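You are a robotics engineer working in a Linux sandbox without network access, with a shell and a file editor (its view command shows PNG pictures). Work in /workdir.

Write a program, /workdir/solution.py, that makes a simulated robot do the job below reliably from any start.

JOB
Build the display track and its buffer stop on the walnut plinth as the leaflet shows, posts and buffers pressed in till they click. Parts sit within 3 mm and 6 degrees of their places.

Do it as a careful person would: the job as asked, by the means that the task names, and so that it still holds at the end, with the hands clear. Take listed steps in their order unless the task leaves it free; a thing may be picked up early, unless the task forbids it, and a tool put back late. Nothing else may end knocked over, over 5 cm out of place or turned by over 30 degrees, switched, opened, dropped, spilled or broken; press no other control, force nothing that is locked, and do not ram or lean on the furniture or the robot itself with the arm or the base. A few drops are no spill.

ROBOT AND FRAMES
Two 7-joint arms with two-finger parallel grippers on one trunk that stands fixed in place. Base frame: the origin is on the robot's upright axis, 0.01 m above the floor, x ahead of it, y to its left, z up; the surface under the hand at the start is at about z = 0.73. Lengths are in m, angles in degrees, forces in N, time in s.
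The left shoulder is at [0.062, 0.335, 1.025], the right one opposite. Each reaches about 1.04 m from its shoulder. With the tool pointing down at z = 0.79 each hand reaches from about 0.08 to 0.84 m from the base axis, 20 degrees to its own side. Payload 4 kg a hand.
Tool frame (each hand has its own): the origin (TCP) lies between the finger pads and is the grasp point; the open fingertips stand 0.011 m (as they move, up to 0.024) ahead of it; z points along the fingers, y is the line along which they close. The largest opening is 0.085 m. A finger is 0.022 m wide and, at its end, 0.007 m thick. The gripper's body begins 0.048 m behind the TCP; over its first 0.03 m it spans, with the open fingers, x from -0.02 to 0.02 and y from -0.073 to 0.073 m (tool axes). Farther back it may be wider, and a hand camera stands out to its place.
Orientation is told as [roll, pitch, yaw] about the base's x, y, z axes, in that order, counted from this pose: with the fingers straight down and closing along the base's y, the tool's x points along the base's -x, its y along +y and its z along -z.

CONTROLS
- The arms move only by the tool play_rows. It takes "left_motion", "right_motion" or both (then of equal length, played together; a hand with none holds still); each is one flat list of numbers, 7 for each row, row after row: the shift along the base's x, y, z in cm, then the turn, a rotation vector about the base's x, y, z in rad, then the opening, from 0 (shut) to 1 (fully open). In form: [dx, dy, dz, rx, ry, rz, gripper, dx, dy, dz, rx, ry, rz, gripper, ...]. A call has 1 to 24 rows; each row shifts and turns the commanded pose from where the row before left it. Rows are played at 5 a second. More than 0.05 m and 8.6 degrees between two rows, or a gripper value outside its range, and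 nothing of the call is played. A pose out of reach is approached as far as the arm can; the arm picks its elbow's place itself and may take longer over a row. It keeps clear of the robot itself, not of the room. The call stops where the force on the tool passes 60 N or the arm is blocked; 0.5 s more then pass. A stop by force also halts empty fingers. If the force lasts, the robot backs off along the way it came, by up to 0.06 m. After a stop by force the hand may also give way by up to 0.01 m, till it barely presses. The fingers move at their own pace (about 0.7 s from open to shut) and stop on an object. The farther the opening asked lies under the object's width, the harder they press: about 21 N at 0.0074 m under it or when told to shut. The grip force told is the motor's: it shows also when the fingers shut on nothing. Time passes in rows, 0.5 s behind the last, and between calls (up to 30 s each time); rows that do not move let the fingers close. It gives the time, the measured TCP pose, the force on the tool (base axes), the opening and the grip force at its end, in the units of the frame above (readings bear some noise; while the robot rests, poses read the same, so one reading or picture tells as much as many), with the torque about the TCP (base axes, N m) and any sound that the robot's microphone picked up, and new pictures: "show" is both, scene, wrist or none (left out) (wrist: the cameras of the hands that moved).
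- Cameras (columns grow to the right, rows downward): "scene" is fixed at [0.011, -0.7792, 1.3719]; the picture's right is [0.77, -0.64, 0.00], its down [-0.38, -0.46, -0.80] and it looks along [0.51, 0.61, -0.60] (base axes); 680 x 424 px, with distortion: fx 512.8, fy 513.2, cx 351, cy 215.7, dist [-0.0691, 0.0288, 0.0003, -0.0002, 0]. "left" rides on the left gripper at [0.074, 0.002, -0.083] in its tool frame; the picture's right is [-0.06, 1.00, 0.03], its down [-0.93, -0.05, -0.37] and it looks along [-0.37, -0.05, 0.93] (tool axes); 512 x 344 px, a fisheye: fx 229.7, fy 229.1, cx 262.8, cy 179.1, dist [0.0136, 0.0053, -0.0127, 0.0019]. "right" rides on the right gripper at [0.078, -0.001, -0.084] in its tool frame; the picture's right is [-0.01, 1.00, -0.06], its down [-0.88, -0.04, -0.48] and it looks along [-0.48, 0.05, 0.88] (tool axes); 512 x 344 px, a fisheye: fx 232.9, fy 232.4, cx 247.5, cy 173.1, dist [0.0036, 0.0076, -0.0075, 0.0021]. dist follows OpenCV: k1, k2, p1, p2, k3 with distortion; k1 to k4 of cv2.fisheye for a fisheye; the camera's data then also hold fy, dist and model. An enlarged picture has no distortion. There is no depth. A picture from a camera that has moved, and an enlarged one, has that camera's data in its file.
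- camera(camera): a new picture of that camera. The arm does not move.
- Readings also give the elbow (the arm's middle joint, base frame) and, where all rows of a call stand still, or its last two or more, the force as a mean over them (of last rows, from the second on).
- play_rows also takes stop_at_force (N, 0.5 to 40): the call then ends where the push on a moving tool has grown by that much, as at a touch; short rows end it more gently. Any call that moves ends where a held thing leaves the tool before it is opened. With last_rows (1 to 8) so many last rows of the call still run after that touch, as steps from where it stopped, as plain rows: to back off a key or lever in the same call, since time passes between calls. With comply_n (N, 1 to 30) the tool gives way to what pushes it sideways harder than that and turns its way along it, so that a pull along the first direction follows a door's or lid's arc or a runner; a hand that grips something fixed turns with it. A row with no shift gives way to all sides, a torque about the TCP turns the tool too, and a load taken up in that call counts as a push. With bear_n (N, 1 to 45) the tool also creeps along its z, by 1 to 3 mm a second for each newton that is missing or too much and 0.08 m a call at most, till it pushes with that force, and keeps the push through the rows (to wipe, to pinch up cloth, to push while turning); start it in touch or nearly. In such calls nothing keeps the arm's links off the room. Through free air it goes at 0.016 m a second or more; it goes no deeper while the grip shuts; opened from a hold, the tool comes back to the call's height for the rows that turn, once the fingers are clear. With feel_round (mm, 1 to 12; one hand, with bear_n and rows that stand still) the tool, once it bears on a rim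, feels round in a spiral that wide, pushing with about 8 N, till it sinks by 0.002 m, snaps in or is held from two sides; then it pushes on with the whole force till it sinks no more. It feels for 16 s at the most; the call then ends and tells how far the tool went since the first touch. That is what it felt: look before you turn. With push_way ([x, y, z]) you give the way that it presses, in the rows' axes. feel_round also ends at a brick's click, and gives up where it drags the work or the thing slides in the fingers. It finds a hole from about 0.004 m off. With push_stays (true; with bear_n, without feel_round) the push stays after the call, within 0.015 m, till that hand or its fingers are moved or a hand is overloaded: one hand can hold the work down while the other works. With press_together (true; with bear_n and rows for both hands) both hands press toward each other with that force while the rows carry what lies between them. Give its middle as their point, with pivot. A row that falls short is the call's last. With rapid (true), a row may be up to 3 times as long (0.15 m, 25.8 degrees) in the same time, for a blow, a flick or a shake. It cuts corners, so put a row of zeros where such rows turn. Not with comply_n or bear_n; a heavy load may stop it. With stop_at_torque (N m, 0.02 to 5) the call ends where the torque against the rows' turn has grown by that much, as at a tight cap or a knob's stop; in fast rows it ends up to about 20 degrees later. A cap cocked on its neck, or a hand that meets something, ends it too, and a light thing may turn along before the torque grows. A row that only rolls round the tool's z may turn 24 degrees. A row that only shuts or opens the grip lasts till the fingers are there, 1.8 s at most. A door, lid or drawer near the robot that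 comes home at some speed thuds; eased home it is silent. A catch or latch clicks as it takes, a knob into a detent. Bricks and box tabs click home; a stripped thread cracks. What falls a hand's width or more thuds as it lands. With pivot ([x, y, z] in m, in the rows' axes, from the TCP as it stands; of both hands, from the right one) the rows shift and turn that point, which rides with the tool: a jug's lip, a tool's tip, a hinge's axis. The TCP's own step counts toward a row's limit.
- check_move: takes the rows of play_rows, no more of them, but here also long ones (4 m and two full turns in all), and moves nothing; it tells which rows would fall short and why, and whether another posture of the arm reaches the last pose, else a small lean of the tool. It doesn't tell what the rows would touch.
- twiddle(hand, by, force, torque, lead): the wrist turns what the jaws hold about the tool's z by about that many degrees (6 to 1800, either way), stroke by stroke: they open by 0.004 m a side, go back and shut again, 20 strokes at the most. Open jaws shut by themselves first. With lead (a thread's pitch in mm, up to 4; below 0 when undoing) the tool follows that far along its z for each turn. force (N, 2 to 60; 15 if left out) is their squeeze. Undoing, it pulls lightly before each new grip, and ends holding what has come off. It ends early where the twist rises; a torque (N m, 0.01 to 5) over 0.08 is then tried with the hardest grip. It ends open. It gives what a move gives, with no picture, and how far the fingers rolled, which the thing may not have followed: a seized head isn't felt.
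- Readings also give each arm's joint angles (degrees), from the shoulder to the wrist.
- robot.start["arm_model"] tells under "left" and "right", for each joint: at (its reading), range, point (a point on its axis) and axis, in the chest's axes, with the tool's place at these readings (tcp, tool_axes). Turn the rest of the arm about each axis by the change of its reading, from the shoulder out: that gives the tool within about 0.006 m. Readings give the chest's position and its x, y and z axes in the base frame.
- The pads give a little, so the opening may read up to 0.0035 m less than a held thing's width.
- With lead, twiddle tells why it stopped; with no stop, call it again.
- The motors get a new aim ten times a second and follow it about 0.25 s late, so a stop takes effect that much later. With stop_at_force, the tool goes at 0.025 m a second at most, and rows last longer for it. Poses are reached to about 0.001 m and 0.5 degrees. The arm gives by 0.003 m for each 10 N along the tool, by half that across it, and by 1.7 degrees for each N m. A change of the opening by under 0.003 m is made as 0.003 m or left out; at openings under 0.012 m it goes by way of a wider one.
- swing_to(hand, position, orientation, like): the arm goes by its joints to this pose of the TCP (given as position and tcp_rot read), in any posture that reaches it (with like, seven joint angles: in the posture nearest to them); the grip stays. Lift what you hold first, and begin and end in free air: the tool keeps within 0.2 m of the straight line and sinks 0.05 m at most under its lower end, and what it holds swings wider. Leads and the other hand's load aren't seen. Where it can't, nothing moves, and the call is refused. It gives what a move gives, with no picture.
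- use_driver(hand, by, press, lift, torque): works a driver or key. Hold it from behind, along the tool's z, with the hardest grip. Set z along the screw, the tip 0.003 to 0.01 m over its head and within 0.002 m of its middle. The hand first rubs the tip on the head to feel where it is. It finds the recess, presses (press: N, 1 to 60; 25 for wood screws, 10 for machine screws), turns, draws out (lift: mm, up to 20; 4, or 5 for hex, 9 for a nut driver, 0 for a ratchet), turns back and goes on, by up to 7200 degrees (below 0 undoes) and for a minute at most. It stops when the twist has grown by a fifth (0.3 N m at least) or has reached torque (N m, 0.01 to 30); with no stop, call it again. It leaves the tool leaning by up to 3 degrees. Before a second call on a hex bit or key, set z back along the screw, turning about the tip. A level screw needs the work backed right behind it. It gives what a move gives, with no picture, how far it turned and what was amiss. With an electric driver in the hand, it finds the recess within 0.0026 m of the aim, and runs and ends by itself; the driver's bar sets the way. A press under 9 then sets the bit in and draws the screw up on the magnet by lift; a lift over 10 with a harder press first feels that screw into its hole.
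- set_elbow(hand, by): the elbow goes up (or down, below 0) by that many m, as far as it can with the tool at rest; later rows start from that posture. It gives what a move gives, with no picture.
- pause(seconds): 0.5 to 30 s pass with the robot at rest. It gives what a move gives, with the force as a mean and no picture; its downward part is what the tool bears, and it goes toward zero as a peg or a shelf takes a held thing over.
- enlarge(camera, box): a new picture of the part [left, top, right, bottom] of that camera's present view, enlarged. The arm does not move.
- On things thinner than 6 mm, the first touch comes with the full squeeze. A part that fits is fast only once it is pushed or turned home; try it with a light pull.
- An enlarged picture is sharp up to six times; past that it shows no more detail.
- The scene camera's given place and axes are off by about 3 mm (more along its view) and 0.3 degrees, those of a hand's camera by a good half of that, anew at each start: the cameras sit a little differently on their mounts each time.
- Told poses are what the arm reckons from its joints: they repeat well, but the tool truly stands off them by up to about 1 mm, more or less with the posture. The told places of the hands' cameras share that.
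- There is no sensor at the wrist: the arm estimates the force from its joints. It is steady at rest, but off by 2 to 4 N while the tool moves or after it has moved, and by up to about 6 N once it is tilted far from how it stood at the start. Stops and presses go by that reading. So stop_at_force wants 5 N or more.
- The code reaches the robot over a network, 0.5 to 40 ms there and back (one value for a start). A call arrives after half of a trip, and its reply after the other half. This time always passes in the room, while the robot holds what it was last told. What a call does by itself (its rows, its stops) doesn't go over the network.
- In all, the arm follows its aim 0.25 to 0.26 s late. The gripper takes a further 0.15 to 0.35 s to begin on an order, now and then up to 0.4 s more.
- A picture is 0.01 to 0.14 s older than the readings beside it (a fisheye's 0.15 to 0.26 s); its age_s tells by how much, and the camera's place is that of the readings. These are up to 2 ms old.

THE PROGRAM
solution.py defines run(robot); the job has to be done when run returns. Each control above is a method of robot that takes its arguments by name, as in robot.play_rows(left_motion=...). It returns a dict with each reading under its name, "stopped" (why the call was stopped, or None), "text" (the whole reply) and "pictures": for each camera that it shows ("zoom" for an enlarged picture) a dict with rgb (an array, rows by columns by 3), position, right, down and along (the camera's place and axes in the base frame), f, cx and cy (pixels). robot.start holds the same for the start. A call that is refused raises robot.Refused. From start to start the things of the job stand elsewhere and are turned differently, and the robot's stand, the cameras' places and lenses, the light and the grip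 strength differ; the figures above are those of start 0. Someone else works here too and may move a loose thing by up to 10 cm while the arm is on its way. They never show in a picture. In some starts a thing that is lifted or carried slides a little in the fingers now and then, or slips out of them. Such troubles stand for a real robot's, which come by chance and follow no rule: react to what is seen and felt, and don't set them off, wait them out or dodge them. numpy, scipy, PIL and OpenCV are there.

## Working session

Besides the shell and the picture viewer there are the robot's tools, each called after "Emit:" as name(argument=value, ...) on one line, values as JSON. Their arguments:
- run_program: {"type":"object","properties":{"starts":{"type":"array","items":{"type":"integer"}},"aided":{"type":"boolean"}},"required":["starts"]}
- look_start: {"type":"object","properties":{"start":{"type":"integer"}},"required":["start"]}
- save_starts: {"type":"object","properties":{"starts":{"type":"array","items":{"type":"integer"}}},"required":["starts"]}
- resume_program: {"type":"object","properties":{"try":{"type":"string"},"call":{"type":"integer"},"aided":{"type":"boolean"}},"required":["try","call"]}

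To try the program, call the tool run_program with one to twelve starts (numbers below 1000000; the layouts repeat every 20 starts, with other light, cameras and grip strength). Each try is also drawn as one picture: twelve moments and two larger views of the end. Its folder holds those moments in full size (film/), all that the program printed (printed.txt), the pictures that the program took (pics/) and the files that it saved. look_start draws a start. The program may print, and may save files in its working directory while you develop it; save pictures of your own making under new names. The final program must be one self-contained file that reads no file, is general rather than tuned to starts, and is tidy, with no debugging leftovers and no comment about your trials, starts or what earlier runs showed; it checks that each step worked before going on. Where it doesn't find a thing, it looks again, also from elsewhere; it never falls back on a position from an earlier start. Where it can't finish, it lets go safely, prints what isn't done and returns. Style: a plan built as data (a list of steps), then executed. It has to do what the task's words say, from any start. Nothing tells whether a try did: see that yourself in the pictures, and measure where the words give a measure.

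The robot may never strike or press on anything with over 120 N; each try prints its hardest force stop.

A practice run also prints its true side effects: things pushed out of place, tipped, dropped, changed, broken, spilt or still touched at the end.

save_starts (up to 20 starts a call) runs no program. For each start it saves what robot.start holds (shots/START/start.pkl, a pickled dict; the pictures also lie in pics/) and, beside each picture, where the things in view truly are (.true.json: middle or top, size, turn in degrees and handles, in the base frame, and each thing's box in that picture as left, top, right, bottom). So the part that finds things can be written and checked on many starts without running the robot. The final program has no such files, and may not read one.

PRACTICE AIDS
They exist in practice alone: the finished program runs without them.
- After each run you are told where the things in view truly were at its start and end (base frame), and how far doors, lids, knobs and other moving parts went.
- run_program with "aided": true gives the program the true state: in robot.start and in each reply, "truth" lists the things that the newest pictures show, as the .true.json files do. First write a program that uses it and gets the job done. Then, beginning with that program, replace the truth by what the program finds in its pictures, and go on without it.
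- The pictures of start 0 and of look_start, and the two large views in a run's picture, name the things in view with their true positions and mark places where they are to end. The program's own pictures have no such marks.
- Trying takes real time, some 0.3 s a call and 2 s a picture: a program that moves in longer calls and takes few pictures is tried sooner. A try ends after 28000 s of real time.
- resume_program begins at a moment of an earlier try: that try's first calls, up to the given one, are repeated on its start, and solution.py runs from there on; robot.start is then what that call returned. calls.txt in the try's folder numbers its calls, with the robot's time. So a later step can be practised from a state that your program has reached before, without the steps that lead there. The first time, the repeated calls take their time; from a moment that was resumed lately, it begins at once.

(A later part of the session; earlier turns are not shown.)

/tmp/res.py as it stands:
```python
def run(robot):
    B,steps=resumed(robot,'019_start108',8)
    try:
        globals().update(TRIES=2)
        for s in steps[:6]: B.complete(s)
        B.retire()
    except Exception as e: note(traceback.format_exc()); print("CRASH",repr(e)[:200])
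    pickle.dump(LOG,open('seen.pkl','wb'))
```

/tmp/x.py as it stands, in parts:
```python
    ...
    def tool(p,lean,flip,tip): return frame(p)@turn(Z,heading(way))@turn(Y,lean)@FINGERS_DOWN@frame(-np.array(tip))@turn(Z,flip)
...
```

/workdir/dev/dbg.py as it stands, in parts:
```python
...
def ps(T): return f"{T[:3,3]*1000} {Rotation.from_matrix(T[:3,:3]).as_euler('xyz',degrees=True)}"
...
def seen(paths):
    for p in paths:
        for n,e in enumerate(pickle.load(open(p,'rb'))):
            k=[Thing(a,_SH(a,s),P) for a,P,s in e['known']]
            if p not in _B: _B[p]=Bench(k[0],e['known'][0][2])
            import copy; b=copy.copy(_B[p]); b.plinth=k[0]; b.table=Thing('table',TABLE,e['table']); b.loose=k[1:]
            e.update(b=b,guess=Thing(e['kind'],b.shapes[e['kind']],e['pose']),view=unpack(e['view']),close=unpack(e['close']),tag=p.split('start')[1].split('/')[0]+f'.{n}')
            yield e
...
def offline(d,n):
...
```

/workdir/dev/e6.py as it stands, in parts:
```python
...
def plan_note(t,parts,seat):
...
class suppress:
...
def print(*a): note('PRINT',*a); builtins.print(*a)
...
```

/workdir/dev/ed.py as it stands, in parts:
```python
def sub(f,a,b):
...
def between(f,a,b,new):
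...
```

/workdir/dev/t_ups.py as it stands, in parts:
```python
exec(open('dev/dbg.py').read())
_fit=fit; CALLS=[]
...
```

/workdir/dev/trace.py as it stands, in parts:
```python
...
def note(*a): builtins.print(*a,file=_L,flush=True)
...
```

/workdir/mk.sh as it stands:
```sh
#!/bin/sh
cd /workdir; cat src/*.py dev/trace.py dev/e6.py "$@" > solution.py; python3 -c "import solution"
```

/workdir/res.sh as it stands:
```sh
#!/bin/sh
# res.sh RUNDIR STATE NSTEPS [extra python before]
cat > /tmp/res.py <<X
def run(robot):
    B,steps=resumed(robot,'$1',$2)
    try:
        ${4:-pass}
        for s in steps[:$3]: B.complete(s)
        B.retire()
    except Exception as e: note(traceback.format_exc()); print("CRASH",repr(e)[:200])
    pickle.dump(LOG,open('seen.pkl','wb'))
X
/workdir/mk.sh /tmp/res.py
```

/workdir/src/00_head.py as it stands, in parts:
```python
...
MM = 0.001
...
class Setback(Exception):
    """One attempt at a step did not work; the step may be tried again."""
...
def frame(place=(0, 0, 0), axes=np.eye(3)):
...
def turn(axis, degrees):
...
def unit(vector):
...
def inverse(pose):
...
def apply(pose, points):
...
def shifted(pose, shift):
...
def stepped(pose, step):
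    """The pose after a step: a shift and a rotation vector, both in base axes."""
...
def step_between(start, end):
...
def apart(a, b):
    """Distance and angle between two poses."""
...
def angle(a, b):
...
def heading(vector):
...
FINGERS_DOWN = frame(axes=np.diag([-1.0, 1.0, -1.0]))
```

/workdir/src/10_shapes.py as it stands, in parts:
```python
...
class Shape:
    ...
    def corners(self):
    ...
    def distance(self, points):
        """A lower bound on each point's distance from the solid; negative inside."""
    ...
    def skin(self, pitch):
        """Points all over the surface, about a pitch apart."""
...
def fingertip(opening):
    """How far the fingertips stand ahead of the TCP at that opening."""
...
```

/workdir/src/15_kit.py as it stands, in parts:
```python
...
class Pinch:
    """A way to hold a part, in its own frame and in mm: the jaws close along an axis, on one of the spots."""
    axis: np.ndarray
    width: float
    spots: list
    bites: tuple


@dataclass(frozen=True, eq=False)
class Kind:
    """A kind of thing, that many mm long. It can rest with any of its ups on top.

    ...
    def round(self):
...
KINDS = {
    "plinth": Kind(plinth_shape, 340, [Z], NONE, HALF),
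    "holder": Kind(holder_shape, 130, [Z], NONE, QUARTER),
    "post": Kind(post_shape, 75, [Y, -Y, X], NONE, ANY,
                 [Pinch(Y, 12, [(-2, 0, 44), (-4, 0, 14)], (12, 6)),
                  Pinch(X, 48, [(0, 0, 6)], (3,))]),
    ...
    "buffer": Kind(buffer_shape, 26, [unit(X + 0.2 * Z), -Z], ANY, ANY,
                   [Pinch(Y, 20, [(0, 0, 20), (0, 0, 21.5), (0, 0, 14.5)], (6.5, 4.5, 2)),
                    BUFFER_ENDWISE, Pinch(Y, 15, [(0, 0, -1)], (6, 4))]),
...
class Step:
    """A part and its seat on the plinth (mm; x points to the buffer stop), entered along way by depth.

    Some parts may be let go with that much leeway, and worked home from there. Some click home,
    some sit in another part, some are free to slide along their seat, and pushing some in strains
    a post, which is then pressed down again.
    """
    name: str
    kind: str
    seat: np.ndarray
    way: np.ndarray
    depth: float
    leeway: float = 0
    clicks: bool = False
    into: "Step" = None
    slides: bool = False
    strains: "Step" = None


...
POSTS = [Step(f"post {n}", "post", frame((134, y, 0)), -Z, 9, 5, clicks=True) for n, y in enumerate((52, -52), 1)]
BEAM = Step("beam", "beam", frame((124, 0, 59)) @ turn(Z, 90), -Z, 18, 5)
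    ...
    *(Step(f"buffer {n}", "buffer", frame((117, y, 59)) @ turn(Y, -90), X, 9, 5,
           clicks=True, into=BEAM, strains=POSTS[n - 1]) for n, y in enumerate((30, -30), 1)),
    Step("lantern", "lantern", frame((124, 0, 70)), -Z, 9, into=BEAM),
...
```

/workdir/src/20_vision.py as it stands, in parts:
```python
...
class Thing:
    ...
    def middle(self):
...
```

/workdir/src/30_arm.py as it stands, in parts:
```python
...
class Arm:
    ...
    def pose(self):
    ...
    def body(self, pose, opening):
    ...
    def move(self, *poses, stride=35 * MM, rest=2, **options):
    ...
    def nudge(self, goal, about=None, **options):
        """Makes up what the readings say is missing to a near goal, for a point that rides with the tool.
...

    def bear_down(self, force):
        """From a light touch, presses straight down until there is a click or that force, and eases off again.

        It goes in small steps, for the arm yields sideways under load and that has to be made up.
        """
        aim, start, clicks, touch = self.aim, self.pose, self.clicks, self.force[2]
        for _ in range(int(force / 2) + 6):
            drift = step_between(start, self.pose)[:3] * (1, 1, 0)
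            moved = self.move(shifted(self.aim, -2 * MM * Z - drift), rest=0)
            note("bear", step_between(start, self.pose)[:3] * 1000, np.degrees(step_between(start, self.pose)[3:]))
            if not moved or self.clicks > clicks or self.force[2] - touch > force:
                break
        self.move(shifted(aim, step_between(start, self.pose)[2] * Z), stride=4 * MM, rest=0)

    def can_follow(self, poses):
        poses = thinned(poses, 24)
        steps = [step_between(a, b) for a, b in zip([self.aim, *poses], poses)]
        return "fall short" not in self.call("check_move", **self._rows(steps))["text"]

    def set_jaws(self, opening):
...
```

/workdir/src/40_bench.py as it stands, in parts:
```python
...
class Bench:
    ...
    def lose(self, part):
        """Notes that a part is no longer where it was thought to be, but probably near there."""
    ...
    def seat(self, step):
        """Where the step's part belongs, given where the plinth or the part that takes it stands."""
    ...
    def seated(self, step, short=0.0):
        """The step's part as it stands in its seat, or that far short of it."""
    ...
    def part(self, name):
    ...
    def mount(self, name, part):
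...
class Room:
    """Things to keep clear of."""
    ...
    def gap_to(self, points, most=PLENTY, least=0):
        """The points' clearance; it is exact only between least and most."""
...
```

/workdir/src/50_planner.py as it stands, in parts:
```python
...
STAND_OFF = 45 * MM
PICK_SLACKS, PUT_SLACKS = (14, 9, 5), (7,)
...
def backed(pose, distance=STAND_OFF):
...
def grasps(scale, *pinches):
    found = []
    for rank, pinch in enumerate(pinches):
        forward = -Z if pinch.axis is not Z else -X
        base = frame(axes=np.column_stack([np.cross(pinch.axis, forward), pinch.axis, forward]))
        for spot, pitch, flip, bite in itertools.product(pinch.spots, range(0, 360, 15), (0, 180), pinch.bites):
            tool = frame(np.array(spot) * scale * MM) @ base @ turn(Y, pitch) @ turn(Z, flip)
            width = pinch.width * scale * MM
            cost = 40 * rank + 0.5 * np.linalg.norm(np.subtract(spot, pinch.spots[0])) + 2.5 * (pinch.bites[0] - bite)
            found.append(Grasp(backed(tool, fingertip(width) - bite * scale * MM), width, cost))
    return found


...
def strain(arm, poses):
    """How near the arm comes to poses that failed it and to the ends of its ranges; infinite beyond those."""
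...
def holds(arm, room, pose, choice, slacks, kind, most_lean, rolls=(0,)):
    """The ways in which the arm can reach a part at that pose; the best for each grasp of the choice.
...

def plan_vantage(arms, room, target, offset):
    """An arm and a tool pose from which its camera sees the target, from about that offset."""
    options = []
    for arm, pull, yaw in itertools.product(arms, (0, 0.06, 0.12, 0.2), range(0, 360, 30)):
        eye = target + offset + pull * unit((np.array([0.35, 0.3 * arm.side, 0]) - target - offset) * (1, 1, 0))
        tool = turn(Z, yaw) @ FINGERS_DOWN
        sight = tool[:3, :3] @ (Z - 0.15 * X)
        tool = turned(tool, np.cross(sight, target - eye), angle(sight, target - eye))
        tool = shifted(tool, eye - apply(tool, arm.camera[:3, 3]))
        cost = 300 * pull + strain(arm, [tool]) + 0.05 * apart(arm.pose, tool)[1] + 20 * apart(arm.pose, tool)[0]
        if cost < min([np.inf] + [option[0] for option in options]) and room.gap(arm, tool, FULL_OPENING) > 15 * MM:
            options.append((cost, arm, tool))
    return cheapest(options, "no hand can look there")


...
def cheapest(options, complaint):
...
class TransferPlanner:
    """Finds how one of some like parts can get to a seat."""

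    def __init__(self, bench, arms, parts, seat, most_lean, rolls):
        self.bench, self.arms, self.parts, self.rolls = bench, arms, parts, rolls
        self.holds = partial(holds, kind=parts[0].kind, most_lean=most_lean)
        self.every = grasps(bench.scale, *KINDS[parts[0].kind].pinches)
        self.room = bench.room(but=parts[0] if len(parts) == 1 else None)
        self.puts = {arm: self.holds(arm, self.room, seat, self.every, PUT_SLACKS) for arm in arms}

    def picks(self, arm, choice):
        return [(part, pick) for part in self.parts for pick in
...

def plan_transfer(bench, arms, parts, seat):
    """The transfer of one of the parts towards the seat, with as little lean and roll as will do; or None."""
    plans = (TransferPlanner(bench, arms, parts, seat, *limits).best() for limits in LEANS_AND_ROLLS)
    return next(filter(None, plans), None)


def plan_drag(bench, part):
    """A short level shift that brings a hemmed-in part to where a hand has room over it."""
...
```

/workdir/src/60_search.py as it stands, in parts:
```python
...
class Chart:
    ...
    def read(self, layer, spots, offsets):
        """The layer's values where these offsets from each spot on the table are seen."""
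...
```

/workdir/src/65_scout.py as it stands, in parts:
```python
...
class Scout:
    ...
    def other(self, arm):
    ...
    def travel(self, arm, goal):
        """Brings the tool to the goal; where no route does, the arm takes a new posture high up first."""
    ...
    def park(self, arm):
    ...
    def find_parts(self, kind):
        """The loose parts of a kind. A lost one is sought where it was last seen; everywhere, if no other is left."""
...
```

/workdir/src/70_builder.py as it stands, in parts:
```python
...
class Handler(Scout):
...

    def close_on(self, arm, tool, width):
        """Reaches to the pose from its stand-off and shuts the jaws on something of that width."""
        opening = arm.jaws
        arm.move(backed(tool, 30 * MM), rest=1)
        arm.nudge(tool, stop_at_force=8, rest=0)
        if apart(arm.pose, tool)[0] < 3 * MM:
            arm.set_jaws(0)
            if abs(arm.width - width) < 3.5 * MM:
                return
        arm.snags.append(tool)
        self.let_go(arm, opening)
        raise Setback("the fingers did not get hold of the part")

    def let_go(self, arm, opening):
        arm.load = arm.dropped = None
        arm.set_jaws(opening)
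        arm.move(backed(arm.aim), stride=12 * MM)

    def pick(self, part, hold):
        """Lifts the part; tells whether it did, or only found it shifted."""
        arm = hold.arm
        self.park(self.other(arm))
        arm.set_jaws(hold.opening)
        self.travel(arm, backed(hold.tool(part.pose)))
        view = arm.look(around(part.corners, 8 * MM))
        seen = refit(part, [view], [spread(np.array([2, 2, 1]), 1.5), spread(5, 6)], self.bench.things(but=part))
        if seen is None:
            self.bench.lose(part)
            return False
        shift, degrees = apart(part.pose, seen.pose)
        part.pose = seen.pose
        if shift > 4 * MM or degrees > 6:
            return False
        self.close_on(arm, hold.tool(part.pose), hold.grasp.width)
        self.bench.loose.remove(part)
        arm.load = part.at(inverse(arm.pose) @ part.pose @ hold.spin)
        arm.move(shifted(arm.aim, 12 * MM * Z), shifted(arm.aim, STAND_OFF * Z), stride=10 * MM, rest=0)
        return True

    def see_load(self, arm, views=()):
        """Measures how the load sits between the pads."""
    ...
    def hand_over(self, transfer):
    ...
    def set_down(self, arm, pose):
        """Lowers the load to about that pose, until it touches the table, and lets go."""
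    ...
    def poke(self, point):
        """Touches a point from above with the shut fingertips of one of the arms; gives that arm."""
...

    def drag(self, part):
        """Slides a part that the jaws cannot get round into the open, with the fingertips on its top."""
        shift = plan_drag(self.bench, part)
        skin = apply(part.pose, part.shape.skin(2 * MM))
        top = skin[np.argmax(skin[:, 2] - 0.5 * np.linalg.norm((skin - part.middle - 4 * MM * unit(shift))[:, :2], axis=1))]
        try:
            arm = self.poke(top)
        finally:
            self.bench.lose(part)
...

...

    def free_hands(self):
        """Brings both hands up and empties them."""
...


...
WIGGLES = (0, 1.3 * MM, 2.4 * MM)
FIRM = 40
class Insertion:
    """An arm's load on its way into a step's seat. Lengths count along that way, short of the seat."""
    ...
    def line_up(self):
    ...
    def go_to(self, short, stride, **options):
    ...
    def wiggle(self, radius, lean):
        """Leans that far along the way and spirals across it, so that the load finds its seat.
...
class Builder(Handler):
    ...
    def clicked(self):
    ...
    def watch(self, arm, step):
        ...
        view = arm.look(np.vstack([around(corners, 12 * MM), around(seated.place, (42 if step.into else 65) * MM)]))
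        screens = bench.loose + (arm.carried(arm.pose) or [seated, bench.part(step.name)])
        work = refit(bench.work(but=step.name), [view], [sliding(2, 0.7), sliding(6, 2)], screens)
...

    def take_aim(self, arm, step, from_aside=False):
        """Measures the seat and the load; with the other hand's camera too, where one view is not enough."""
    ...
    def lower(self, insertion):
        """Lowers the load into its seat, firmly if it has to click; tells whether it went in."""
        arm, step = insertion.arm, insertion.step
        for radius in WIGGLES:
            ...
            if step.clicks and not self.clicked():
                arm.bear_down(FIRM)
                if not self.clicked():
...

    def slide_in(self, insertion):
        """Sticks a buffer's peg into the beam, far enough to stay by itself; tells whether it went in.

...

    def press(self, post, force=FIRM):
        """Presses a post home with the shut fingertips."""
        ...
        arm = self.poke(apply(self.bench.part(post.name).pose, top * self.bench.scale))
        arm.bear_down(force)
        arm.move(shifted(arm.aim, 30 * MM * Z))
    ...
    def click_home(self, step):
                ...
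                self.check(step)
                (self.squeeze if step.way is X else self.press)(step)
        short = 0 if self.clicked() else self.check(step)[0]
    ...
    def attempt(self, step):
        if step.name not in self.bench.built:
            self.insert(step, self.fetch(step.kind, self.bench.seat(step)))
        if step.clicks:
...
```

```bash
cd /workdir && grep -ho "| .*\(itself\|other arm\|other hand\|collid\|clear of\).*" runs/0*/trace.txt | cut -c1-250 | sed 's/[0-9]\+/N/g' | sort | uniq -c | sort -rn | head -5
python3 - <<'E'
s=open('/tmp/x.py').read()
s=s[:s.index("                st=")]+'''                R.move(tool(P+.10*way,b,fr,(.011,0,.024)),stride=20*MM,rest=0); R.move(tool(P-.015*way,b,fr,(.011,0,.024)),stride=5*MM,stop_at_force=6,rest=0)
                gap=Room(L.body(L.pose,L.width)).gap_to(np.vstack([apply(p.pose,p.shape.skin(4*MM)) for p in R.body(R.pose,0)]),.1,-1)
                note('X','track' if L.pose[:3,0]@way<0 else 'stop',a,'upper' if R.pose[:3,0]@way<0 else 'lower',b,'tip',round((apply(R.pose,.024*Z)-P)@way*1000-11*np.cos(np.radians(b))),'gap',round(gap*1000),(R.reading['stopped'] or '')[:60])
'''
open('/tmp/x.py','w').write(s)
E
./mk.sh /tmp/x.py
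```

```text
(no output)
```

Emit:
resume_program(try="023_start109", call=392, aided=true)

```text
start 109: the program ran to its end; ended at 937 s after 130 calls; force stops 0; side effects: none; picture: runs/028_start109/film.png
truly, at the start (base frame, m): walnut track plinth middle [0.54, -0.111, 0.749], turned -89.0 degrees; oak sleeper middle [0.463, 0.128, 0.747], turned -77.0 degrees; oak sleeper middle [0.49, 0.373, 0.747], turned 127.0 degrees; oak sleeper middle [0.415, 0.233, 0.747], turned -13.0 degrees; oak sleeper middle [0.415, -0.437, 0.747], turned 22.0 degrees; oak sleeper middle [0.651, 0.189, 0.747], turned -130.0 degrees; oak sleeper middle [0.62, 0.328, 0.747], turned -12.0 degrees; black rail middle [0.383, -0.072, 0.754], turned -84.0 degrees; black rail middle [0.422, -0.068, 0.754], turned -84.0 degrees; red stop beam middle [0.522, 0.203, 0.746], turned -179.0 degrees; brass stop lantern middle [0.413, -0.296, 0.758], turned 115.0 degrees; buffer stop post middle [0.485, -0.365, 0.784], turned 99.0 degrees; buffer stop post middle [0.541, -0.355, 0.784], turned 99.0 degrees; black buffer middle [0.599, -0.497, 0.747], turned 166.0 degrees; black buffer middle [0.376, -0.306, 0.747], turned 86.0 degrees; grooved rail holder middle [0.402, -0.07, 0.745], turned -84.0 degrees
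truly, at the end (base frame, m): walnut track plinth middle [0.54, -0.111, 0.749], turned -88.0 degrees; oak sleeper middle [0.54, -0.103, 0.762], turned -89.0 degrees; oak sleeper middle [0.537, 0.031, 0.762], turned -88.0 degrees; oak sleeper middle [0.539, -0.059, 0.762], turned 92.0 degrees; oak sleeper middle [0.538, -0.014, 0.762], turned 91.0 degrees; oak sleeper middle [0.542, -0.192, 0.762], turned 91.0 degrees; oak sleeper middle [0.541, -0.148, 0.762], turned 91.0 degrees; black rail middle [0.576, -0.082, 0.774], turned -89.0 degrees; black rail middle [0.503, -0.084, 0.774], turned -89.0 degrees; red stop beam middle [0.544, -0.236, 0.819], turned -179.0 degrees; buffer stop post middle [0.597, -0.245, 0.788], turned -88.0 degrees; buffer stop post middle [0.491, -0.248, 0.788], turned -88.0 degrees; black buffer middle [0.599, -0.497, 0.747], turned 166.0 degrees; black buffer middle [0.376, -0.306, 0.747], turned 86.0 degrees; grooved rail holder middle [0.403, -0.07, 0.745], turned -85.0 degrees; display track leaflet middle [0.731, -0.089, 0.869], turned -90.0 degrees
```

```bash
cd /workdir && grep "^X" runs/028_start109/trace.txt | cut -c1-100
```

```text
X track 0 upper 30 tip 37 gap -16 stopped in row 15 (right hand): the force on the tool change
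X track 0 upper 45 tip 3 gap -15 stopped in row 22 (right hand): the force on the tool change
X track 0 upper 60 tip -15 gap -12 
X track 15 upper 30 tip -1 gap -15 stopped in row 23 (right hand): the force on the tool change
X track 15 upper 45 tip -16 gap -12 
X track 15 upper 60 tip -16 gap 1 
X track 30 upper 30 tip -16 gap -9 
X track 30 upper 45 tip -16 gap 2 
X track 30 upper 60 tip -16 gap 2 
X track 0 lower 30 tip 8 gap -15 stopped in row 21 (right hand): the force on the tool change
X track 0 lower 45 tip -14 gap -12 
X track 0 lower 60 tip -16 gap 3 
X track 15 lower 30 tip -15 gap -10 
X track 15 lower 45 tip -15 gap 2 
X track 15 lower 60 tip -16 gap 2 
X track 30 lower 30 tip -17 gap 2 
X track 30 lower 45 tip -16 gap 2 
X track 30 lower 60 tip -17 gap 2 
X stop 0 upper 30 tip 56 gap -20 stopped in row 11 (right hand): the force on the tool change
X stop 0 upper 45 tip 20 gap -19 stopped in row 18 (right hand): the force on the tool change
X stop 0 upper 60 tip 11 gap -20 stopped in row 20 (right hand): the force on the tool change
X stop 15 upper 30 tip 37 gap -21 stopped in row 15 (right hand): the force on the tool change
X stop 15 upper 45 tip 0 gap -21 stopped in row 22 (right hand): the force on the tool change
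X stop 15 upper 60 tip -15 gap -20 
X stop 30 upper 30 tip -7 gap -20 stopped in row 23 (right hand): the force on the tool change
X stop 30 upper 45 tip -15 gap -15 
X stop 30 upper 60 tip -16 gap 9 
X stop 0 lower 30 tip 47 gap -20 stopped in row 13 (right hand): the force on the tool change
X stop 0 lower 45 tip 12 gap -20 stopped in row 20 (right hand): the force on the tool change
X stop 0 lower 60 tip -15 gap -13 
X stop 15 lower 30 tip 2 gap -20 stopped in row 23 (right hand): the force on the tool change
X stop 15 lower 45 tip -15 gap -8 
X stop 15 lower 60 tip -14 gap 4 
X stop 30 lower 30 tip -14 gap -3 
X stop 30 lower 45 tip -15 gap 4 
X stop 30 lower 60 tip -16 gap 4 
```

```bash
cd /workdir && python3 - <<'E'
exec(open('dev/ed.py').read())
sub('15','''    """A way to hold a part, in its own frame and in mm: the jaws close along an axis, on one of the spots."""
    axis: np.ndarray
    width: float
    spots: list
    bites: tuple
''','''    """A way to hold a part, in its own frame and in mm: the jaws close along an axis, on one of the spots.

    The fingertips reach past the spot by one of the bites, and the pads' middle lies beside it by one of the offsets.
    """
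    axis: np.ndarray
    width: float
    spots: list
    bites: tuple
    offsets: tuple = (0,)
''')
sub('15','Pinch(Y, 20, [(0, 0, 20), (0, 0, 21.5), (0, 0, 14.5)], (6.5, 4.5, 2))','Pinch(Y, 20, [(0, 0, 14.5)], (6.5, 4.5, 2.5), (0, 5.5, 7))')
sub('15','''    Some parts may be let go with that much leeway, and worked home from there. Some click home,
    some sit in another part, some are free to slide along their seat, and pushing some in strains
    a post, which is then pressed down again.
''','''    Some parts may be let go with that much leeway, and worked home from there. Some click home,
    some sit in another part, and some are free to slide along their seat. Some are pushed in
    against the other hand, which is that far behind the seat; the post that this strains is
    then pressed down again.
''')
sub('15','''    slides: bool = False
    strains''','''    slides: bool = False
    brace: float = 0
    strains''')
sub('15','into=BEAM, strains=','into=BEAM, brace=14, strains=')
sub('50','''        for spot, pitch, flip, bite in itertools.product(pinch.spots, range(0, 360, 15), (0, 180), pinch.bites):
            tool = frame(np.array(spot) * scale * MM) @ base @ turn(Y, pitch) @ turn(Z, flip)
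            width = pinch.width * scale * MM
            cost = 40 * rank + 0.5 * np.linalg.norm(np.subtract(spot, pinch.spots[0])) + 2.5 * (pinch.bites[0] - bite)
''','''        for spot, offset, pitch, flip, bite in itertools.product(pinch.spots, pinch.offsets, range(0, 360, 15), (0, 180), pinch.bites):
            tool = frame(np.array(spot) * scale * MM) @ base @ turn(Y, pitch) @ frame(offset * MM * X) @ turn(Z, flip)
            width = pinch.width * scale * MM
            cost = 40 * rank + 0.5 * (np.linalg.norm(np.subtract(spot, pinch.spots[0])) + offset) + 2.5 * (pinch.bites[0] - bite)
''')
sub('50','''def plan_vantage(''','''def plan_brace(arm, room, point, way):
    """A tool pose that sets the arm's shut fingertips against a point, to take a level push along that way."""
    options, tip = [], np.array([11 * MM, 0, fingertip(0)])
    for yaw, lean, flip in itertools.product((0, -20, 20), (60, 52, 45), (180, 0)):
        tool = frame(point) @ turn(Z, heading(way) + yaw) @ turn(Y, lean) @ FINGERS_DOWN @ frame(-tip) @ turn(Z, flip)
        if room.gap(arm, shifted(tool, 12 * MM * way), 0) > 8 * MM:
            options.append((abs(yaw) - lean - flip / 18 + strain(arm, [tool, backed(tool)]), tool))
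    return cheapest(options, "there is no room to hold against the push")[0]


def plan_scoop(bench, arms, part):
    """A hold, told in the base frame, whose jaws go round the whole of a small part, however it lies."""
    choice = grasps(bench.scale, Pinch(Y, KINDS[part.kind].length, [(0, 0, 0)], (-3, -6), (0, -4, 4, -8, 8)))
    foot, room = frame(np.r_[part.middle[:2], part.corners[:, 2].min()]), bench.room(but=part)
    return cheapest([(hold.cost, hold, hold.tool(foot @ turn(Z, yaw))) for arm in arms for yaw in (0, 10, 20)
                     for hold in holds(arm, room, foot @ turn(Z, yaw), choice, PICK_SLACKS, part.kind, 20).values()],
                    f"the {part.kind} is wedged")


def plan_vantage(''')
sub('50','"""A hold, told in the base frame, whose jaws go round','"""A hold and its tool pose, with jaws that go round')
sub('50','''    """Finds how one of some like parts can get to a seat."""

    def __init__(self, bench, arms, parts, seat, most_lean, rolls):''','''    """Finds how one of some like parts can get to a seat. Helpers, arms with their tool poses, will be busy there."""

    def __init__(self, bench, arms, parts, seat, helpers, most_lean, rolls):''')
sub('50','''        self.puts = {arm: self.holds(arm, self.room, seat, self.every, PUT_SLACKS) for arm in arms}
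''','''        crowded = Room(self.room.things + [piece for arm, tool in helpers.items() for piece in arm.body(tool, 0)])
        self.puts = {arm: self.holds(arm, crowded, seat, self.every, PUT_SLACKS) for arm in arms if arm not in helpers}
''')
sub('50','def plan_transfer(bench, arms, parts, seat):','def plan_transfer(bench, arms, parts, seat, helpers):')
sub('50','TransferPlanner(bench, arms, parts, seat, *limits)','TransferPlanner(bench, arms, parts, seat, helpers, *limits)')

between('30','    def bear_down(self, force):','    def can_follow(','')
s=open('src/30_arm.py').read()
open('src/30_arm.py','w').write(s+'''def bear(ways, force):
    """From a light touch, each arm presses along its way until there is a click or that force, and eases off again.

    They go by turns and in small steps, for an arm yields sideways under load and that has to be made up.
    """
    before = {arm: copy(arm) for arm in ways}
    for _, (arm, way) in itertools.product(range(int(force / 2) + 6), ways.items()):
        gone = step_between(before[arm].pose, arm.pose)[:3]
        moved = arm.move(shifted(arm.aim, (2 * MM + gone @ way) * way - gone), rest=0)
        note("bear", step_between(before[arm].pose, arm.pose)[:3] * 1000, np.degrees(step_between(before[arm].pose, arm.pose)[3:]))
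        if not moved or arm.clicks > before[arm].clicks or (before[arm].force - arm.force) @ way > force:
            break
    eased = {arm: shifted(before[arm].aim, step_between(before[arm].pose, arm.pose)[:3] @ way * way) for arm, way in ways.items()}
    for steps_left, arm in itertools.product(range(2 * len(ways), 0, -1), ways):
        arm.move(stepped(arm.aim, step_between(arm.aim, eased[arm]) / steps_left), stride=4 * MM, rest=0)


''')
between('70','    def close_on(self','    def let_go(','''    def close_on(self, arm, tool, width, doubt=3.5 * MM):
        """Reaches to the pose from its stand-off and shuts the jaws on something of that width."""
        opening = arm.jaws
        arm.move(backed(tool, 30 * MM), rest=1)
        arm.nudge(tool, stop_at_force=8, rest=0)
        if apart(arm.pose, tool)[0] < 3 * MM:
            arm.set_jaws(0)
            if abs(arm.width - width) < doubt:
                return
        arm.snags.append(tool)
        self.let_go(arm, opening)
        raise Setback("the fingers did not get hold of the part")

''')
between('70','    def drag(self, part):','    def free_hands(','''    def pin(self, part, shift):
        """Slides a flat part along with the fingertips on its top."""
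        skin = apply(part.pose, part.shape.skin(2 * MM))
        aside = np.linalg.norm((skin - part.middle - 4 * MM * unit(shift))[:, :2], axis=1)
        arm = self.poke(skin[np.argmax(skin[:, 2] - 0.5 * aside)])
        arm.move(shifted(arm.aim, -1.5 * MM * Z), shifted(arm.aim, shift - 1.5 * MM * Z), stride=4 * MM, stop_at_force=18)
        arm.move(shifted(arm.aim, STAND_OFF * Z))

    def scoop(self, part, shift):
        """Slides a round part along between the jaws."""
        hold, tool = plan_scoop(self.bench, self.arms, part)
        arm = self.approach(hold, tool)
        self.close_on(arm, tool, 0.7 * hold.grasp.width, 0.5 * hold.grasp.width)
        arm.move(shifted(arm.aim, shift + MM * Z), stride=6 * MM, stop_at_force=12)
        self.let_go(arm, hold.opening)

    def drag(self, part):
        """Slides a part that cannot be taken properly into the open."""
        try:
            (self.scoop if KINDS[part.kind].round else self.pin)(part, plan_drag(self.bench, part))
        finally:
            self.bench.lose(part)

    def fetch(self, kind, seat, helpers):
        """Gets a part into a hand, held so that it can go into the seat; gives that hold."""
        bench = self.bench
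        for _ in range(6):
            parts = self.find_parts(kind)
            strays = [part for part in parts if bench.plinth.distance(part.corners - 15 * MM * Z).min() < 0]
            parts = strays[:1] or parts
            transfer = plan_transfer(bench, self.arms, parts, seat, helpers)
            plan_note(transfer, parts, seat)
            if transfer is None:
                self.drag(parts[0])
            elif self.pick(transfer.part, transfer.pick):
                if transfer.meeting is not None:
                    self.hand_over(transfer)
                if transfer.stopover is None:
                    return transfer.put
                self.see_load(transfer.put.arm)
                self.set_down(transfer.put.arm, transfer.stopover @ transfer.put.spin)
        raise Setback(f"no {kind} could be taken the right way")

''')
sub('70','''    def close_on(self, arm''','''    def approach(self, hold, tool):
        """Brings the hold's arm to its stand-off from the tool pose, with the other one out of the way; gives the arm."""
        self.park(self.other(hold.arm))
        hold.arm.set_jaws(hold.opening)
        self.travel(hold.arm, backed(tool))
        return hold.arm

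    def close_on(self, arm''')
sub('70','''        arm = hold.arm
        self.park(self.other(arm))
        arm.set_jaws(hold.opening)
        self.travel(arm, backed(hold.tool(part.pose)))
''','''        arm = self.approach(hold, hold.tool(part.pose))
''')
sub('70','''        arm = hold.arm
        self.park(self.other(arm))
        arm.set_jaws(hold.opening)
        self.travel(arm, backed(hold.tool(bench.seat(step))))
''','''        arm = self.approach(hold, hold.tool(bench.seat(step)))
''')
sub('70','arm.bear_down(FIRM)','bear({arm: -Z}, FIRM)')
sub('70','arm.bear_down(force)','bear({arm: -Z}, force)')
between('70','    def slide_in(self','    def press(self','''    def helpers(self, step, obstacles=()):
        """The arm that has to hold against the step's push, if any does, with its tool pose."""
        if not step.brace:
            return {}
        bench, way = self.bench, self.bench.way(step)
        arm = max(self.arms, key=lambda arm: arm.side * way[1])
        return {arm: plan_brace(arm, bench.room(extra=obstacles), bench.seated(step, -step.brace * MM * bench.scale).place, way)}

    def brace(self, insertion):
        """Sets the other hand's fingertips just behind the seat, where the step needs that."""
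        for helper, tool in self.helpers(insertion.step, insertion.arm.body(insertion.tool(0), insertion.arm.width)).items():
            helper.set_jaws(0)
            self.travel(helper, shifted(backed(tool, 20 * MM), 8 * MM * insertion.way))
            helper.move(shifted(tool, 8 * MM * insertion.way), stride=10 * MM)
            helper.nudge(shifted(tool, 0.5 * MM * insertion.way), stride=2 * MM, stop_at_force=8, rest=0)

    def push_in(self, insertion):
        """Sticks a buffer's peg into its hole and pushes it home against the other hand; tells whether it clicked."""
        arm, helper = insertion.arm, self.other(insertion.arm)
        for radius, enough in zip(WIGGLES, (1.5 * MM, 0.9 * MM, 0.5 * MM)):
            insertion.wiggle(0.75 * radius, MM)
            insertion.go_to(insertion.short - 2 * MM if radius else 4 * MM, MM, stop_at_force=6)
            self.take_aim(arm, insertion.step)
            note("peg in", (insertion.depth - insertion.short) * 1000)
            if insertion.short < insertion.depth - enough and not self.clicked():
                bear({helper: -insertion.way, arm: insertion.way}, FIRM)
            if self.clicked():
                return True
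        return False

    def insert(self, step, hold):
        """Brings the load into its seat and lets go. One that slips on its way in may well be in."""
        arm, helper, insertion = hold.arm, self.other(hold.arm), Insertion(self.bench, step, hold)
        enter = self.push_in if step.brace else self.lower
        self.travel(arm, shifted(insertion.tool(insertion.depth + 7 * MM), 18 * MM * Z))
        self.take_aim(arm, step)
        arm.clicks = helper.clicks = 0
        for retry in range(3):
            arm.move(insertion.tool(insertion.depth + 7 * MM), stride=10 * MM)
            self.take_aim(arm, step, from_aside=retry > 0 or step in POSTS)
            self.brace(insertion)
            insertion.line_up()
            entered = True
            with suppress(Setback):
                entered = enter(insertion)
            if entered:
                self.bench.mount(step.name, self.bench.seated(step))
                self.let_go(arm, hold.opening)
            else:
                insertion.go_to(insertion.depth + 3 * MM, 5 * MM)
            if step.brace:
                helper.move(backed(helper.aim), stride=12 * MM)
            if entered:
                return
        raise Setback(f"the {step.kind} does not go into its seat")

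''')
sub('70','self.fetch(step.kind, self.bench.seat(step))','self.fetch(step.kind, self.bench.seat(step), self.helpers(step))')
sub('70','(self.squeeze if step.way is X else self.press)','(self.squeeze if step.brace else self.press)')
E
sed -n 1,20p src/00_head.py; cat dev/ed.py
```

```text
"""Builds the display track and its buffer stop on the walnut plinth.

The hand cameras find every part by fitting its edges to enlarged pictures.
PLAN lists the leaflet's steps; each one is fetched, fitted and then checked.
"""
import itertools
from collections import Counter
from contextlib import suppress
from dataclasses import dataclass, field, replace
from functools import lru_cache, partial

import cv2
import numpy as np
from scipy.linalg import eigvalsh
from scipy.spatial import ConvexHull
from scipy.spatial.distance import cdist
from scipy.spatial.transform import Rotation
from scipy.stats import qmc

MM = 0.001
def sub(f,a,b):
    import glob
    f,=glob.glob(f'/workdir/src/{f}*'); s=open(f).read(); assert s.count(a)==1,(f,s.count(a),a); open(f,'w').write(s.replace(a,b))
def between(f,a,b,new):
    import glob
    f,=glob.glob(f'/workdir/src/{f}*'); s=open(f).read(); assert s.count(a)==1,(f,s.count(a),a); i=s.index(a); j=s.index(b,i+1) if b else len(s); open(f,'w').write(s[:i]+new+s[j:])
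```

```bash
cd /workdir && export OMP_NUM_THREADS=1 && python3 - <<'E'
exec(open('dev/ed.py').read())
sub('00','from dataclasses','from copy import copy\nfrom dataclasses')
sub('70','''            entered = True
            with suppress(Setback):
                entered = enter(insertion)
''','''            try:
                entered = enter(insertion)
            except Setback as setback:
                note("caught", setback)
                entered = self.clicked() or not (step.brace and arm.load)
''')
sub('70','''            if insertion.short < insertion.depth - enough and not self.clicked():
                bear({helper: -insertion.way, arm: insertion.way}, FIRM)
            if self.clicked():
                return True
''','''            home = insertion.short < 2 * MM
            if insertion.short < insertion.depth - enough and not self.clicked():
                bear({helper: -insertion.way, arm: insertion.way}, FIRM)
            if home or self.clicked():
                return True
''')
sub('70','tells whether it clicked."""\n        arm, helper','tells whether it went in."""\n        arm, helper')
sub('70','''        bench = self.bench
        seated = bench.seated(step)
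        corners''','''        bench, other = self.bench, self.other(arm)
        seated = bench.seated(step)
        corners''')
sub('70','screens = bench.loose + (arm','screens = bench.loose + other.body(other.pose, other.width) + (arm')
s=open('dev/dbg.py').read().replace("import copy; b=copy.copy(","b=copy("); open('dev/dbg.py','w').write(s)
exec(open('dev/dbg.py').read())
for run,st in (('023_start110',19),('023_start112',16),('023_start109',14),('019_start104',16)):
    B,b,step=offline(run,st)
    parts=[p for p in b.loose if p.kind=='buffer']
    H=B.helpers(step); t0=time.time()
    for a,T in H.items(): print(run,'brace',a.hand,round(angle(T[:3,2],-Z)),T[:3,0]@b.way(step))
    t=plan_transfer(b,B.arms,parts,b.seat(step),H); plan_note(t,parts,b.seat(step)); print(time.time()-t0)
    if t is None:
        t0=time.time(); h,T=plan_scoop(b,B.arms,parts[0]); print('scoop',h.arm.hand,h.cost,h.opening,ps(inverse(b.fixtures['holder'].pose)@T),time.time()-t0)
E
```

```text
023_start110 brace left 60 0.5014784940016344
PLAN none ['[ 595.82 -180.64  755.88] [ -0.31 -79.24 -63.44]']
11.591595649719238
scoop right -3.9999541626111665 0.038906456386640115 [-24.82 -79.51  11.58] [-179.99    0.07   87.04] 2.757523775100708
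023_start112 brace right 60 0.4990175185170231
PLAN none ['[ 650.26 -301.21  752.95] [   0.04  -79.67 -119.22]']
10.899783611297607
scoop right -3.9999541613389837 0.03861303072339096 [-21.06  77.75  10.96] [-179.95   -0.05   95.18] 2.5446252822875977
023_start109 brace right 52 0.6163957967237703
PLAN buffer at [ 376.6  -305.27  746.25] up [0.98 0.   0.19] left lean 4 c28 -> left lean 15 c18  
0.37758517265319824
019_start104 brace right 52 0.6112171038854624
PLAN buffer at [ 769.47 -513.24  751.42] up [0.98 0.   0.18] right lean 10 c7 -> right lean 11 c24  STOP [571.69 115.86 756.92] [  0.   -78.69   0.  ]
13.560308933258057
```

```bash
cd /workdir && ./res.sh 023_start109 14 3 "globals().update(TRIES=2)"
```

```text
(no output)
```

Emit:
resume_program(try="023_start109", call=392)

```text
start 109: the program ran to its end; ended at 826 s after 210 calls; force stops 0; side effects: none; picture: runs/029_start109/film.png
truly, at the start (base frame, m): walnut track plinth middle [0.54, -0.111, 0.749], turned -89.0 degrees; oak sleeper middle [0.463, 0.128, 0.747], turned -77.0 degrees; oak sleeper middle [0.49, 0.373, 0.747], turned 127.0 degrees; oak sleeper middle [0.415, 0.233, 0.747], turned -13.0 degrees; oak sleeper middle [0.415, -0.437, 0.747], turned 22.0 degrees; oak sleeper middle [0.651, 0.189, 0.747], turned -130.0 degrees; oak sleeper middle [0.62, 0.328, 0.747], turned -12.0 degrees; black rail middle [0.383, -0.072, 0.754], turned -84.0 degrees; black rail middle [0.422, -0.068, 0.754], turned -84.0 degrees; red stop beam middle [0.522, 0.203, 0.746], turned -179.0 degrees; brass stop lantern middle [0.413, -0.296, 0.758], turned 115.0 degrees; buffer stop post middle [0.485, -0.365, 0.784], turned 99.0 degrees; buffer stop post middle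 [0.541, -0.355, 0.784], turned 99.0 degrees; black buffer middle [0.599, -0.497, 0.747], turned 166.0 degrees; black buffer middle [0.376, -0.306, 0.747], turned 86.0 degrees; grooved rail holder middle [0.402, -0.07, 0.745], turned -84.0 degrees
truly, at the end (base frame, m): walnut track plinth middle [0.54, -0.109, 0.749], turned -89.0 degrees; oak sleeper middle [0.54, -0.101, 0.762], turned -89.0 degrees; oak sleeper middle [0.537, 0.033, 0.762], turned -89.0 degrees; oak sleeper middle [0.539, -0.057, 0.762], turned 91.0 degrees; oak sleeper middle [0.538, -0.012, 0.762], turned 91.0 degrees; oak sleeper middle [0.542, -0.19, 0.762], turned 91.0 degrees; oak sleeper middle [0.541, -0.146, 0.762], turned 91.0 degrees; black rail middle [0.576, -0.08, 0.774], turned -89.0 degrees; black rail middle [0.503, -0.082, 0.774], turned -89.0 degrees; red stop beam middle [0.543, -0.234, 0.819], turned -179.0 degrees; brass stop lantern middle [0.543, -0.234, 0.84], turned 163.0 degrees; buffer stop post middle [0.596, -0.243, 0.788], turned -89.0 degrees; buffer stop post middle [0.491, -0.246, 0.788], turned -89.0 degrees; black buffer middle [0.513, -0.224, 0.819], turned 178.0 degrees; black buffer middle [0.573, -0.222, 0.819], turned 4.0 degrees; black pin cap middle [0.365, 0.454, 0.747], turned -149.0 degrees
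```

```bash
cd /workdir && cat tr.sh tv.sh; d=$(ls -d runs/029*); grep -n "^STEP\|^PLAN\|^peg\|^bear\|heard\|^seen\|PRINT\|NO ROUTE\|caught\|suppressed" $d/trace.txt | cut -c1-170
```

```text
#!/bin/sh
# tr.sh RUN [from-regex] [nlines] : outline ; with V=1 all lines
f=/workdir/runs/$1/trace.txt
if [ -n "$V" ]; then awk -v p="${2:-STEP}" '$0~p{q=1} q' $f | grep -vE '^lined' | sed -E 's/ +/ /g; s/\[ /[/g; s/(\.[0-9])[0-9]{3,}/\1/g; s/stop_at_force/saf/; s/stopped: //; s/the commanded pose now lies/cmd/' | head -${3:-60} | cut -c1-${W:-150}
else awk -v p="${2:-STEP}" '$0~p{q=1} q' $f | grep -vE '^(  #|lined|cal|leaflet|plinth|bear|  check)' | awk '/^  fit/{if($3<0.55) printf "[%s %s %s] ",$1,$2,$3; next} /^missing/{printf "m%.1f ",$2; next} /^seen/{printf "(short %s off %s) ",$(NF-2),$NF; next} /^STEP/{printf "\n"} {printf "%s | ",$0}' | sed -E 's/ +/ /g; s/\[ /[/g; s/ missing \{\}//; s/([0-9]{3})\.[0-9]*/\1/g' | head -${3:-60} | cut -c1-${W:-900}; echo; fi
#!/bin/sh
# tv.sh RUN regex n : compact verbose trace
awk -v p="${2:-STEP}" '$0~p{q=1} q' /workdir/runs/$1/trace.txt | grep -vE "${X:-^lined}" | head -${3:-40} | python3 -c "
import sys,re
for l in sys.stdin:
    l=re.sub(r' +',' ',l.strip()).replace('[ ','[').replace(' ]',']')
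    l=re.sub(r'J7 [-0-9.]+ \|','',l); l=re.sub(r'(stopped: )?stopped in row (\d+).*FORCE.*',r'FORCE@\2',l); l=re.sub(r\"\{'stop_at_force': ([0-9.]+)\}\",r'saf\1',l)
    l=re.sub(r' t\d+ ',' ',l); l=l.replace('moved ','').replace('d[0. 0. 0.] ','')
    if l.startswith('fit'): a=l.split(' ',3); l=' '.join(a[:3])+' '+re.sub(r'-?\d+\.\d*',lambda m:'%g'%round(float(m[0]),1),a[3])
    else: l=re.sub(r'-?\d+\.\d*',lambda m:'%g'%round(float(m[0]),2 if l[0] in 'JP' else 1),l)
    print(l[:${W:-150}])
"
1:STEP buffer 1 call 392 state 0 cpu 1 missing {}
2:PLAN buffer at [ 376.6  -305.27  746.25] up [0.98 0.   0.19] left lean 4 c28 -> left lean 15 c18  
42:peg in 1.177518815829443
50:peg in 2.312995884247725
52:bear [ 0.4 -0.2 -0.1] [-0.09  0.03 -0.  ]
54:bear [ 0.3 -0.7 -0.3] [ 0.1   0.1  -0.13]
56:bear [0.8 0.  0. ] [-0.11 -0.02 -0.19]
58:bear [ 0.3 -1.7 -0.1] [ 0.3   0.11 -0.03]
60:bear [0.7 0.3 0.1] [-0.25 -0.13 -0.45]
62:bear [ 0.2 -2.2  0. ] [0.4  0.11 0.07]
64:bear [0.  0.5 0.3] [-0.38 -0.19 -0.62]
66:bear [ 0.3 -2.6 -0.2] [0.49 0.22 0.05]
68:bear [0.3 0.7 0.4] [-0.4  -0.24 -0.7 ]
69:  #438 t624 l n1 d[-0.19 -2.01  0.19]  -> [ 573.4 -202.7  833.5] F[-2.6  9.5  0.2] w19.5 g54.1 J7 -111.7 | heard: snap
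70:bear [ 0.3 -6.2  0. ] [0.4  0.02 0.1 ]
87:bear [ 0.1 -0.1  0. ] [ 0.1 -0.  -0. ]
89:bear [ 0.2  0.  -0.1] [ 0.1 -0.1  0. ]
91:bear [ 0.3  0.  -0.1] [ 0.1 -0.1  0.1]
93:bear [ 0.4  0.  -0.1] [ 0.1 -0.2  0. ]
95:bear [ 0.5  0.  -0.1] [ 0.2 -0.3  0.1]
97:bear [ 0.5  0.1 -0.1] [ 0.2 -0.5  0.1]
99:bear [ 0.5  0.1 -0.2] [ 0.2 -0.5  0.1]
101:bear [ 0.7  0.4 -0.4] [ 0.3 -0.6  0.1]
103:bear [ 0.6  0.4 -0.4] [ 0.3 -0.8  0.1]
105:bear [ 0.7  0.4 -0.4] [ 0.3 -0.9  0.1]
107:bear [ 0.6  0.4 -0.4] [ 0.4 -1.1  0.1]
114:seen beam [0.1  0.08 0.74] [ 0.61 -0.47 -0.27] short 0.7 off 0.8
115:STEP buffer 2 call 470 state 1 cpu 3 missing {}
116:PLAN buffer at [ 599.67 -497.03  746.5 ] up [0.98 0.   0.19] right lean 4 c2 -> right lean 4 c3  STOP [419.    50.64 751.79] [  0.   -78.69   0.  ]
138:PLAN buffer at [414.88  52.63 745.76] up [0.98 0.   0.18] left lean 5 c5 -> left lean 15 c20  
184:peg in 1.5247880727294094
186:bear [-0.3  0.4 -0.3] [ 0.  -0.  -0.1]
188:bear [ 0.1 -0.3  0. ] [0.2  0.01 0.1 ]
190:bear [0.  0.6 0. ] [-0.2 -0.  -0.2]
192:bear [ 0.2 -0.5  0. ] [0.4  0.11 0.08]
194:bear [0.3 0.5 0.1] [-0.3  -0.01 -0.3 ]
196:bear [ 0.3 -0.4  0. ] [0.5  0.11 0.18]
198:bear [0.4 0.7 0.2] [-0.4  -0.01 -0.4 ]
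200:bear [ 0.6 -0.4 -0.1] [0.7  0.12 0.18]
202:bear [0.8 1.1 0.2] [-0.6  -0.14 -0.56]
204:bear [ 0.4 -2.7 -0.1] [0.6  0.12 0.08]
206:bear [0.6 1.4 0.3] [-0.7  -0.14 -0.66]
208:bear [ 0.4 -3.1 -0.1] [0.8  0.12 0.18]
210:bear [0.6 1.5 0.3] [-0.69 -0.32 -0.89]
212:bear [ 0.5 -3.5 -0.6] [0.99 0.23 0.25]
214:bear [0.4 1.5 0.5] [-0.79 -0.33 -0.89]
216:bear [ 0.6 -3.7 -0.6] [1.19 0.33 0.33]
218:bear [0.4 1.5 0.5] [-0.89 -0.45 -1.05]
220:bear [ 0.5 -3.9 -0.6] [1.29 0.34 0.43]
222:bear [0.3 1.6 0.5] [-0.99 -0.45 -1.15]
224:bear [ 0.4 -4.6 -0.6] [1.59 0.35 0.53]
226:bear [0.3 1.7 0.5] [-1.09 -0.52 -1.23]
228:bear [ 0.9 -5.1 -0.9] [1.68 0.45 0.5 ]
229:  #547 t751 r n1 d[-0.41  1.99 -0.5 ]  -> [ 514.2 -267.8  825.6] F[  4.  -28.9   6.5] w0.0 g44.0 J7 -26.4 | heard: snap
230:bear [0.1 2.7 0.3] [-0.99 -0.52 -1.33]
248:bear [ 0.1  0.  -0.1] [ 0.1 -0.1  0. ]
250:bear [ 0.2  0.  -0.1] [ 0.1 -0.1  0. ]
252:bear [ 0.2  0.1 -0.1] [ 0.  -0.3  0. ]
254:bear [ 0.3  0.1 -0.1] [ 0.  -0.3  0. ]
256:bear [ 0.3  0.  -0.2] [ 0.1 -0.4  0. ]
258:bear [ 0.5  0.  -0.2] [ 0.1 -0.4  0. ]
260:bear [ 0.5  0.1 -0.2] [ 0.1 -0.6 -0.1]
262:bear [ 0.5  0.  -0.2] [ 0.2 -0.7 -0.1]
264:bear [ 0.4  0.  -0.3] [ 0.2 -0.8 -0.1]
271:seen beam [ 0.2   0.46 -0.12] [ 0.22 -0.27 -0.29] short -0.1 off 0.9
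272:STEP lantern call 578 state 3 cpu 8 missing {}
273:PLAN lantern at [ 413.67 -295.65  757.18] up [0.01 0.   1.  ] right lean 0 c0 -> right lean 0 c0  
305:seen lantern [-0.32 -0.31  0.14] [-0.22  0.26 -0.  ] short 0.0 off 0.5
```

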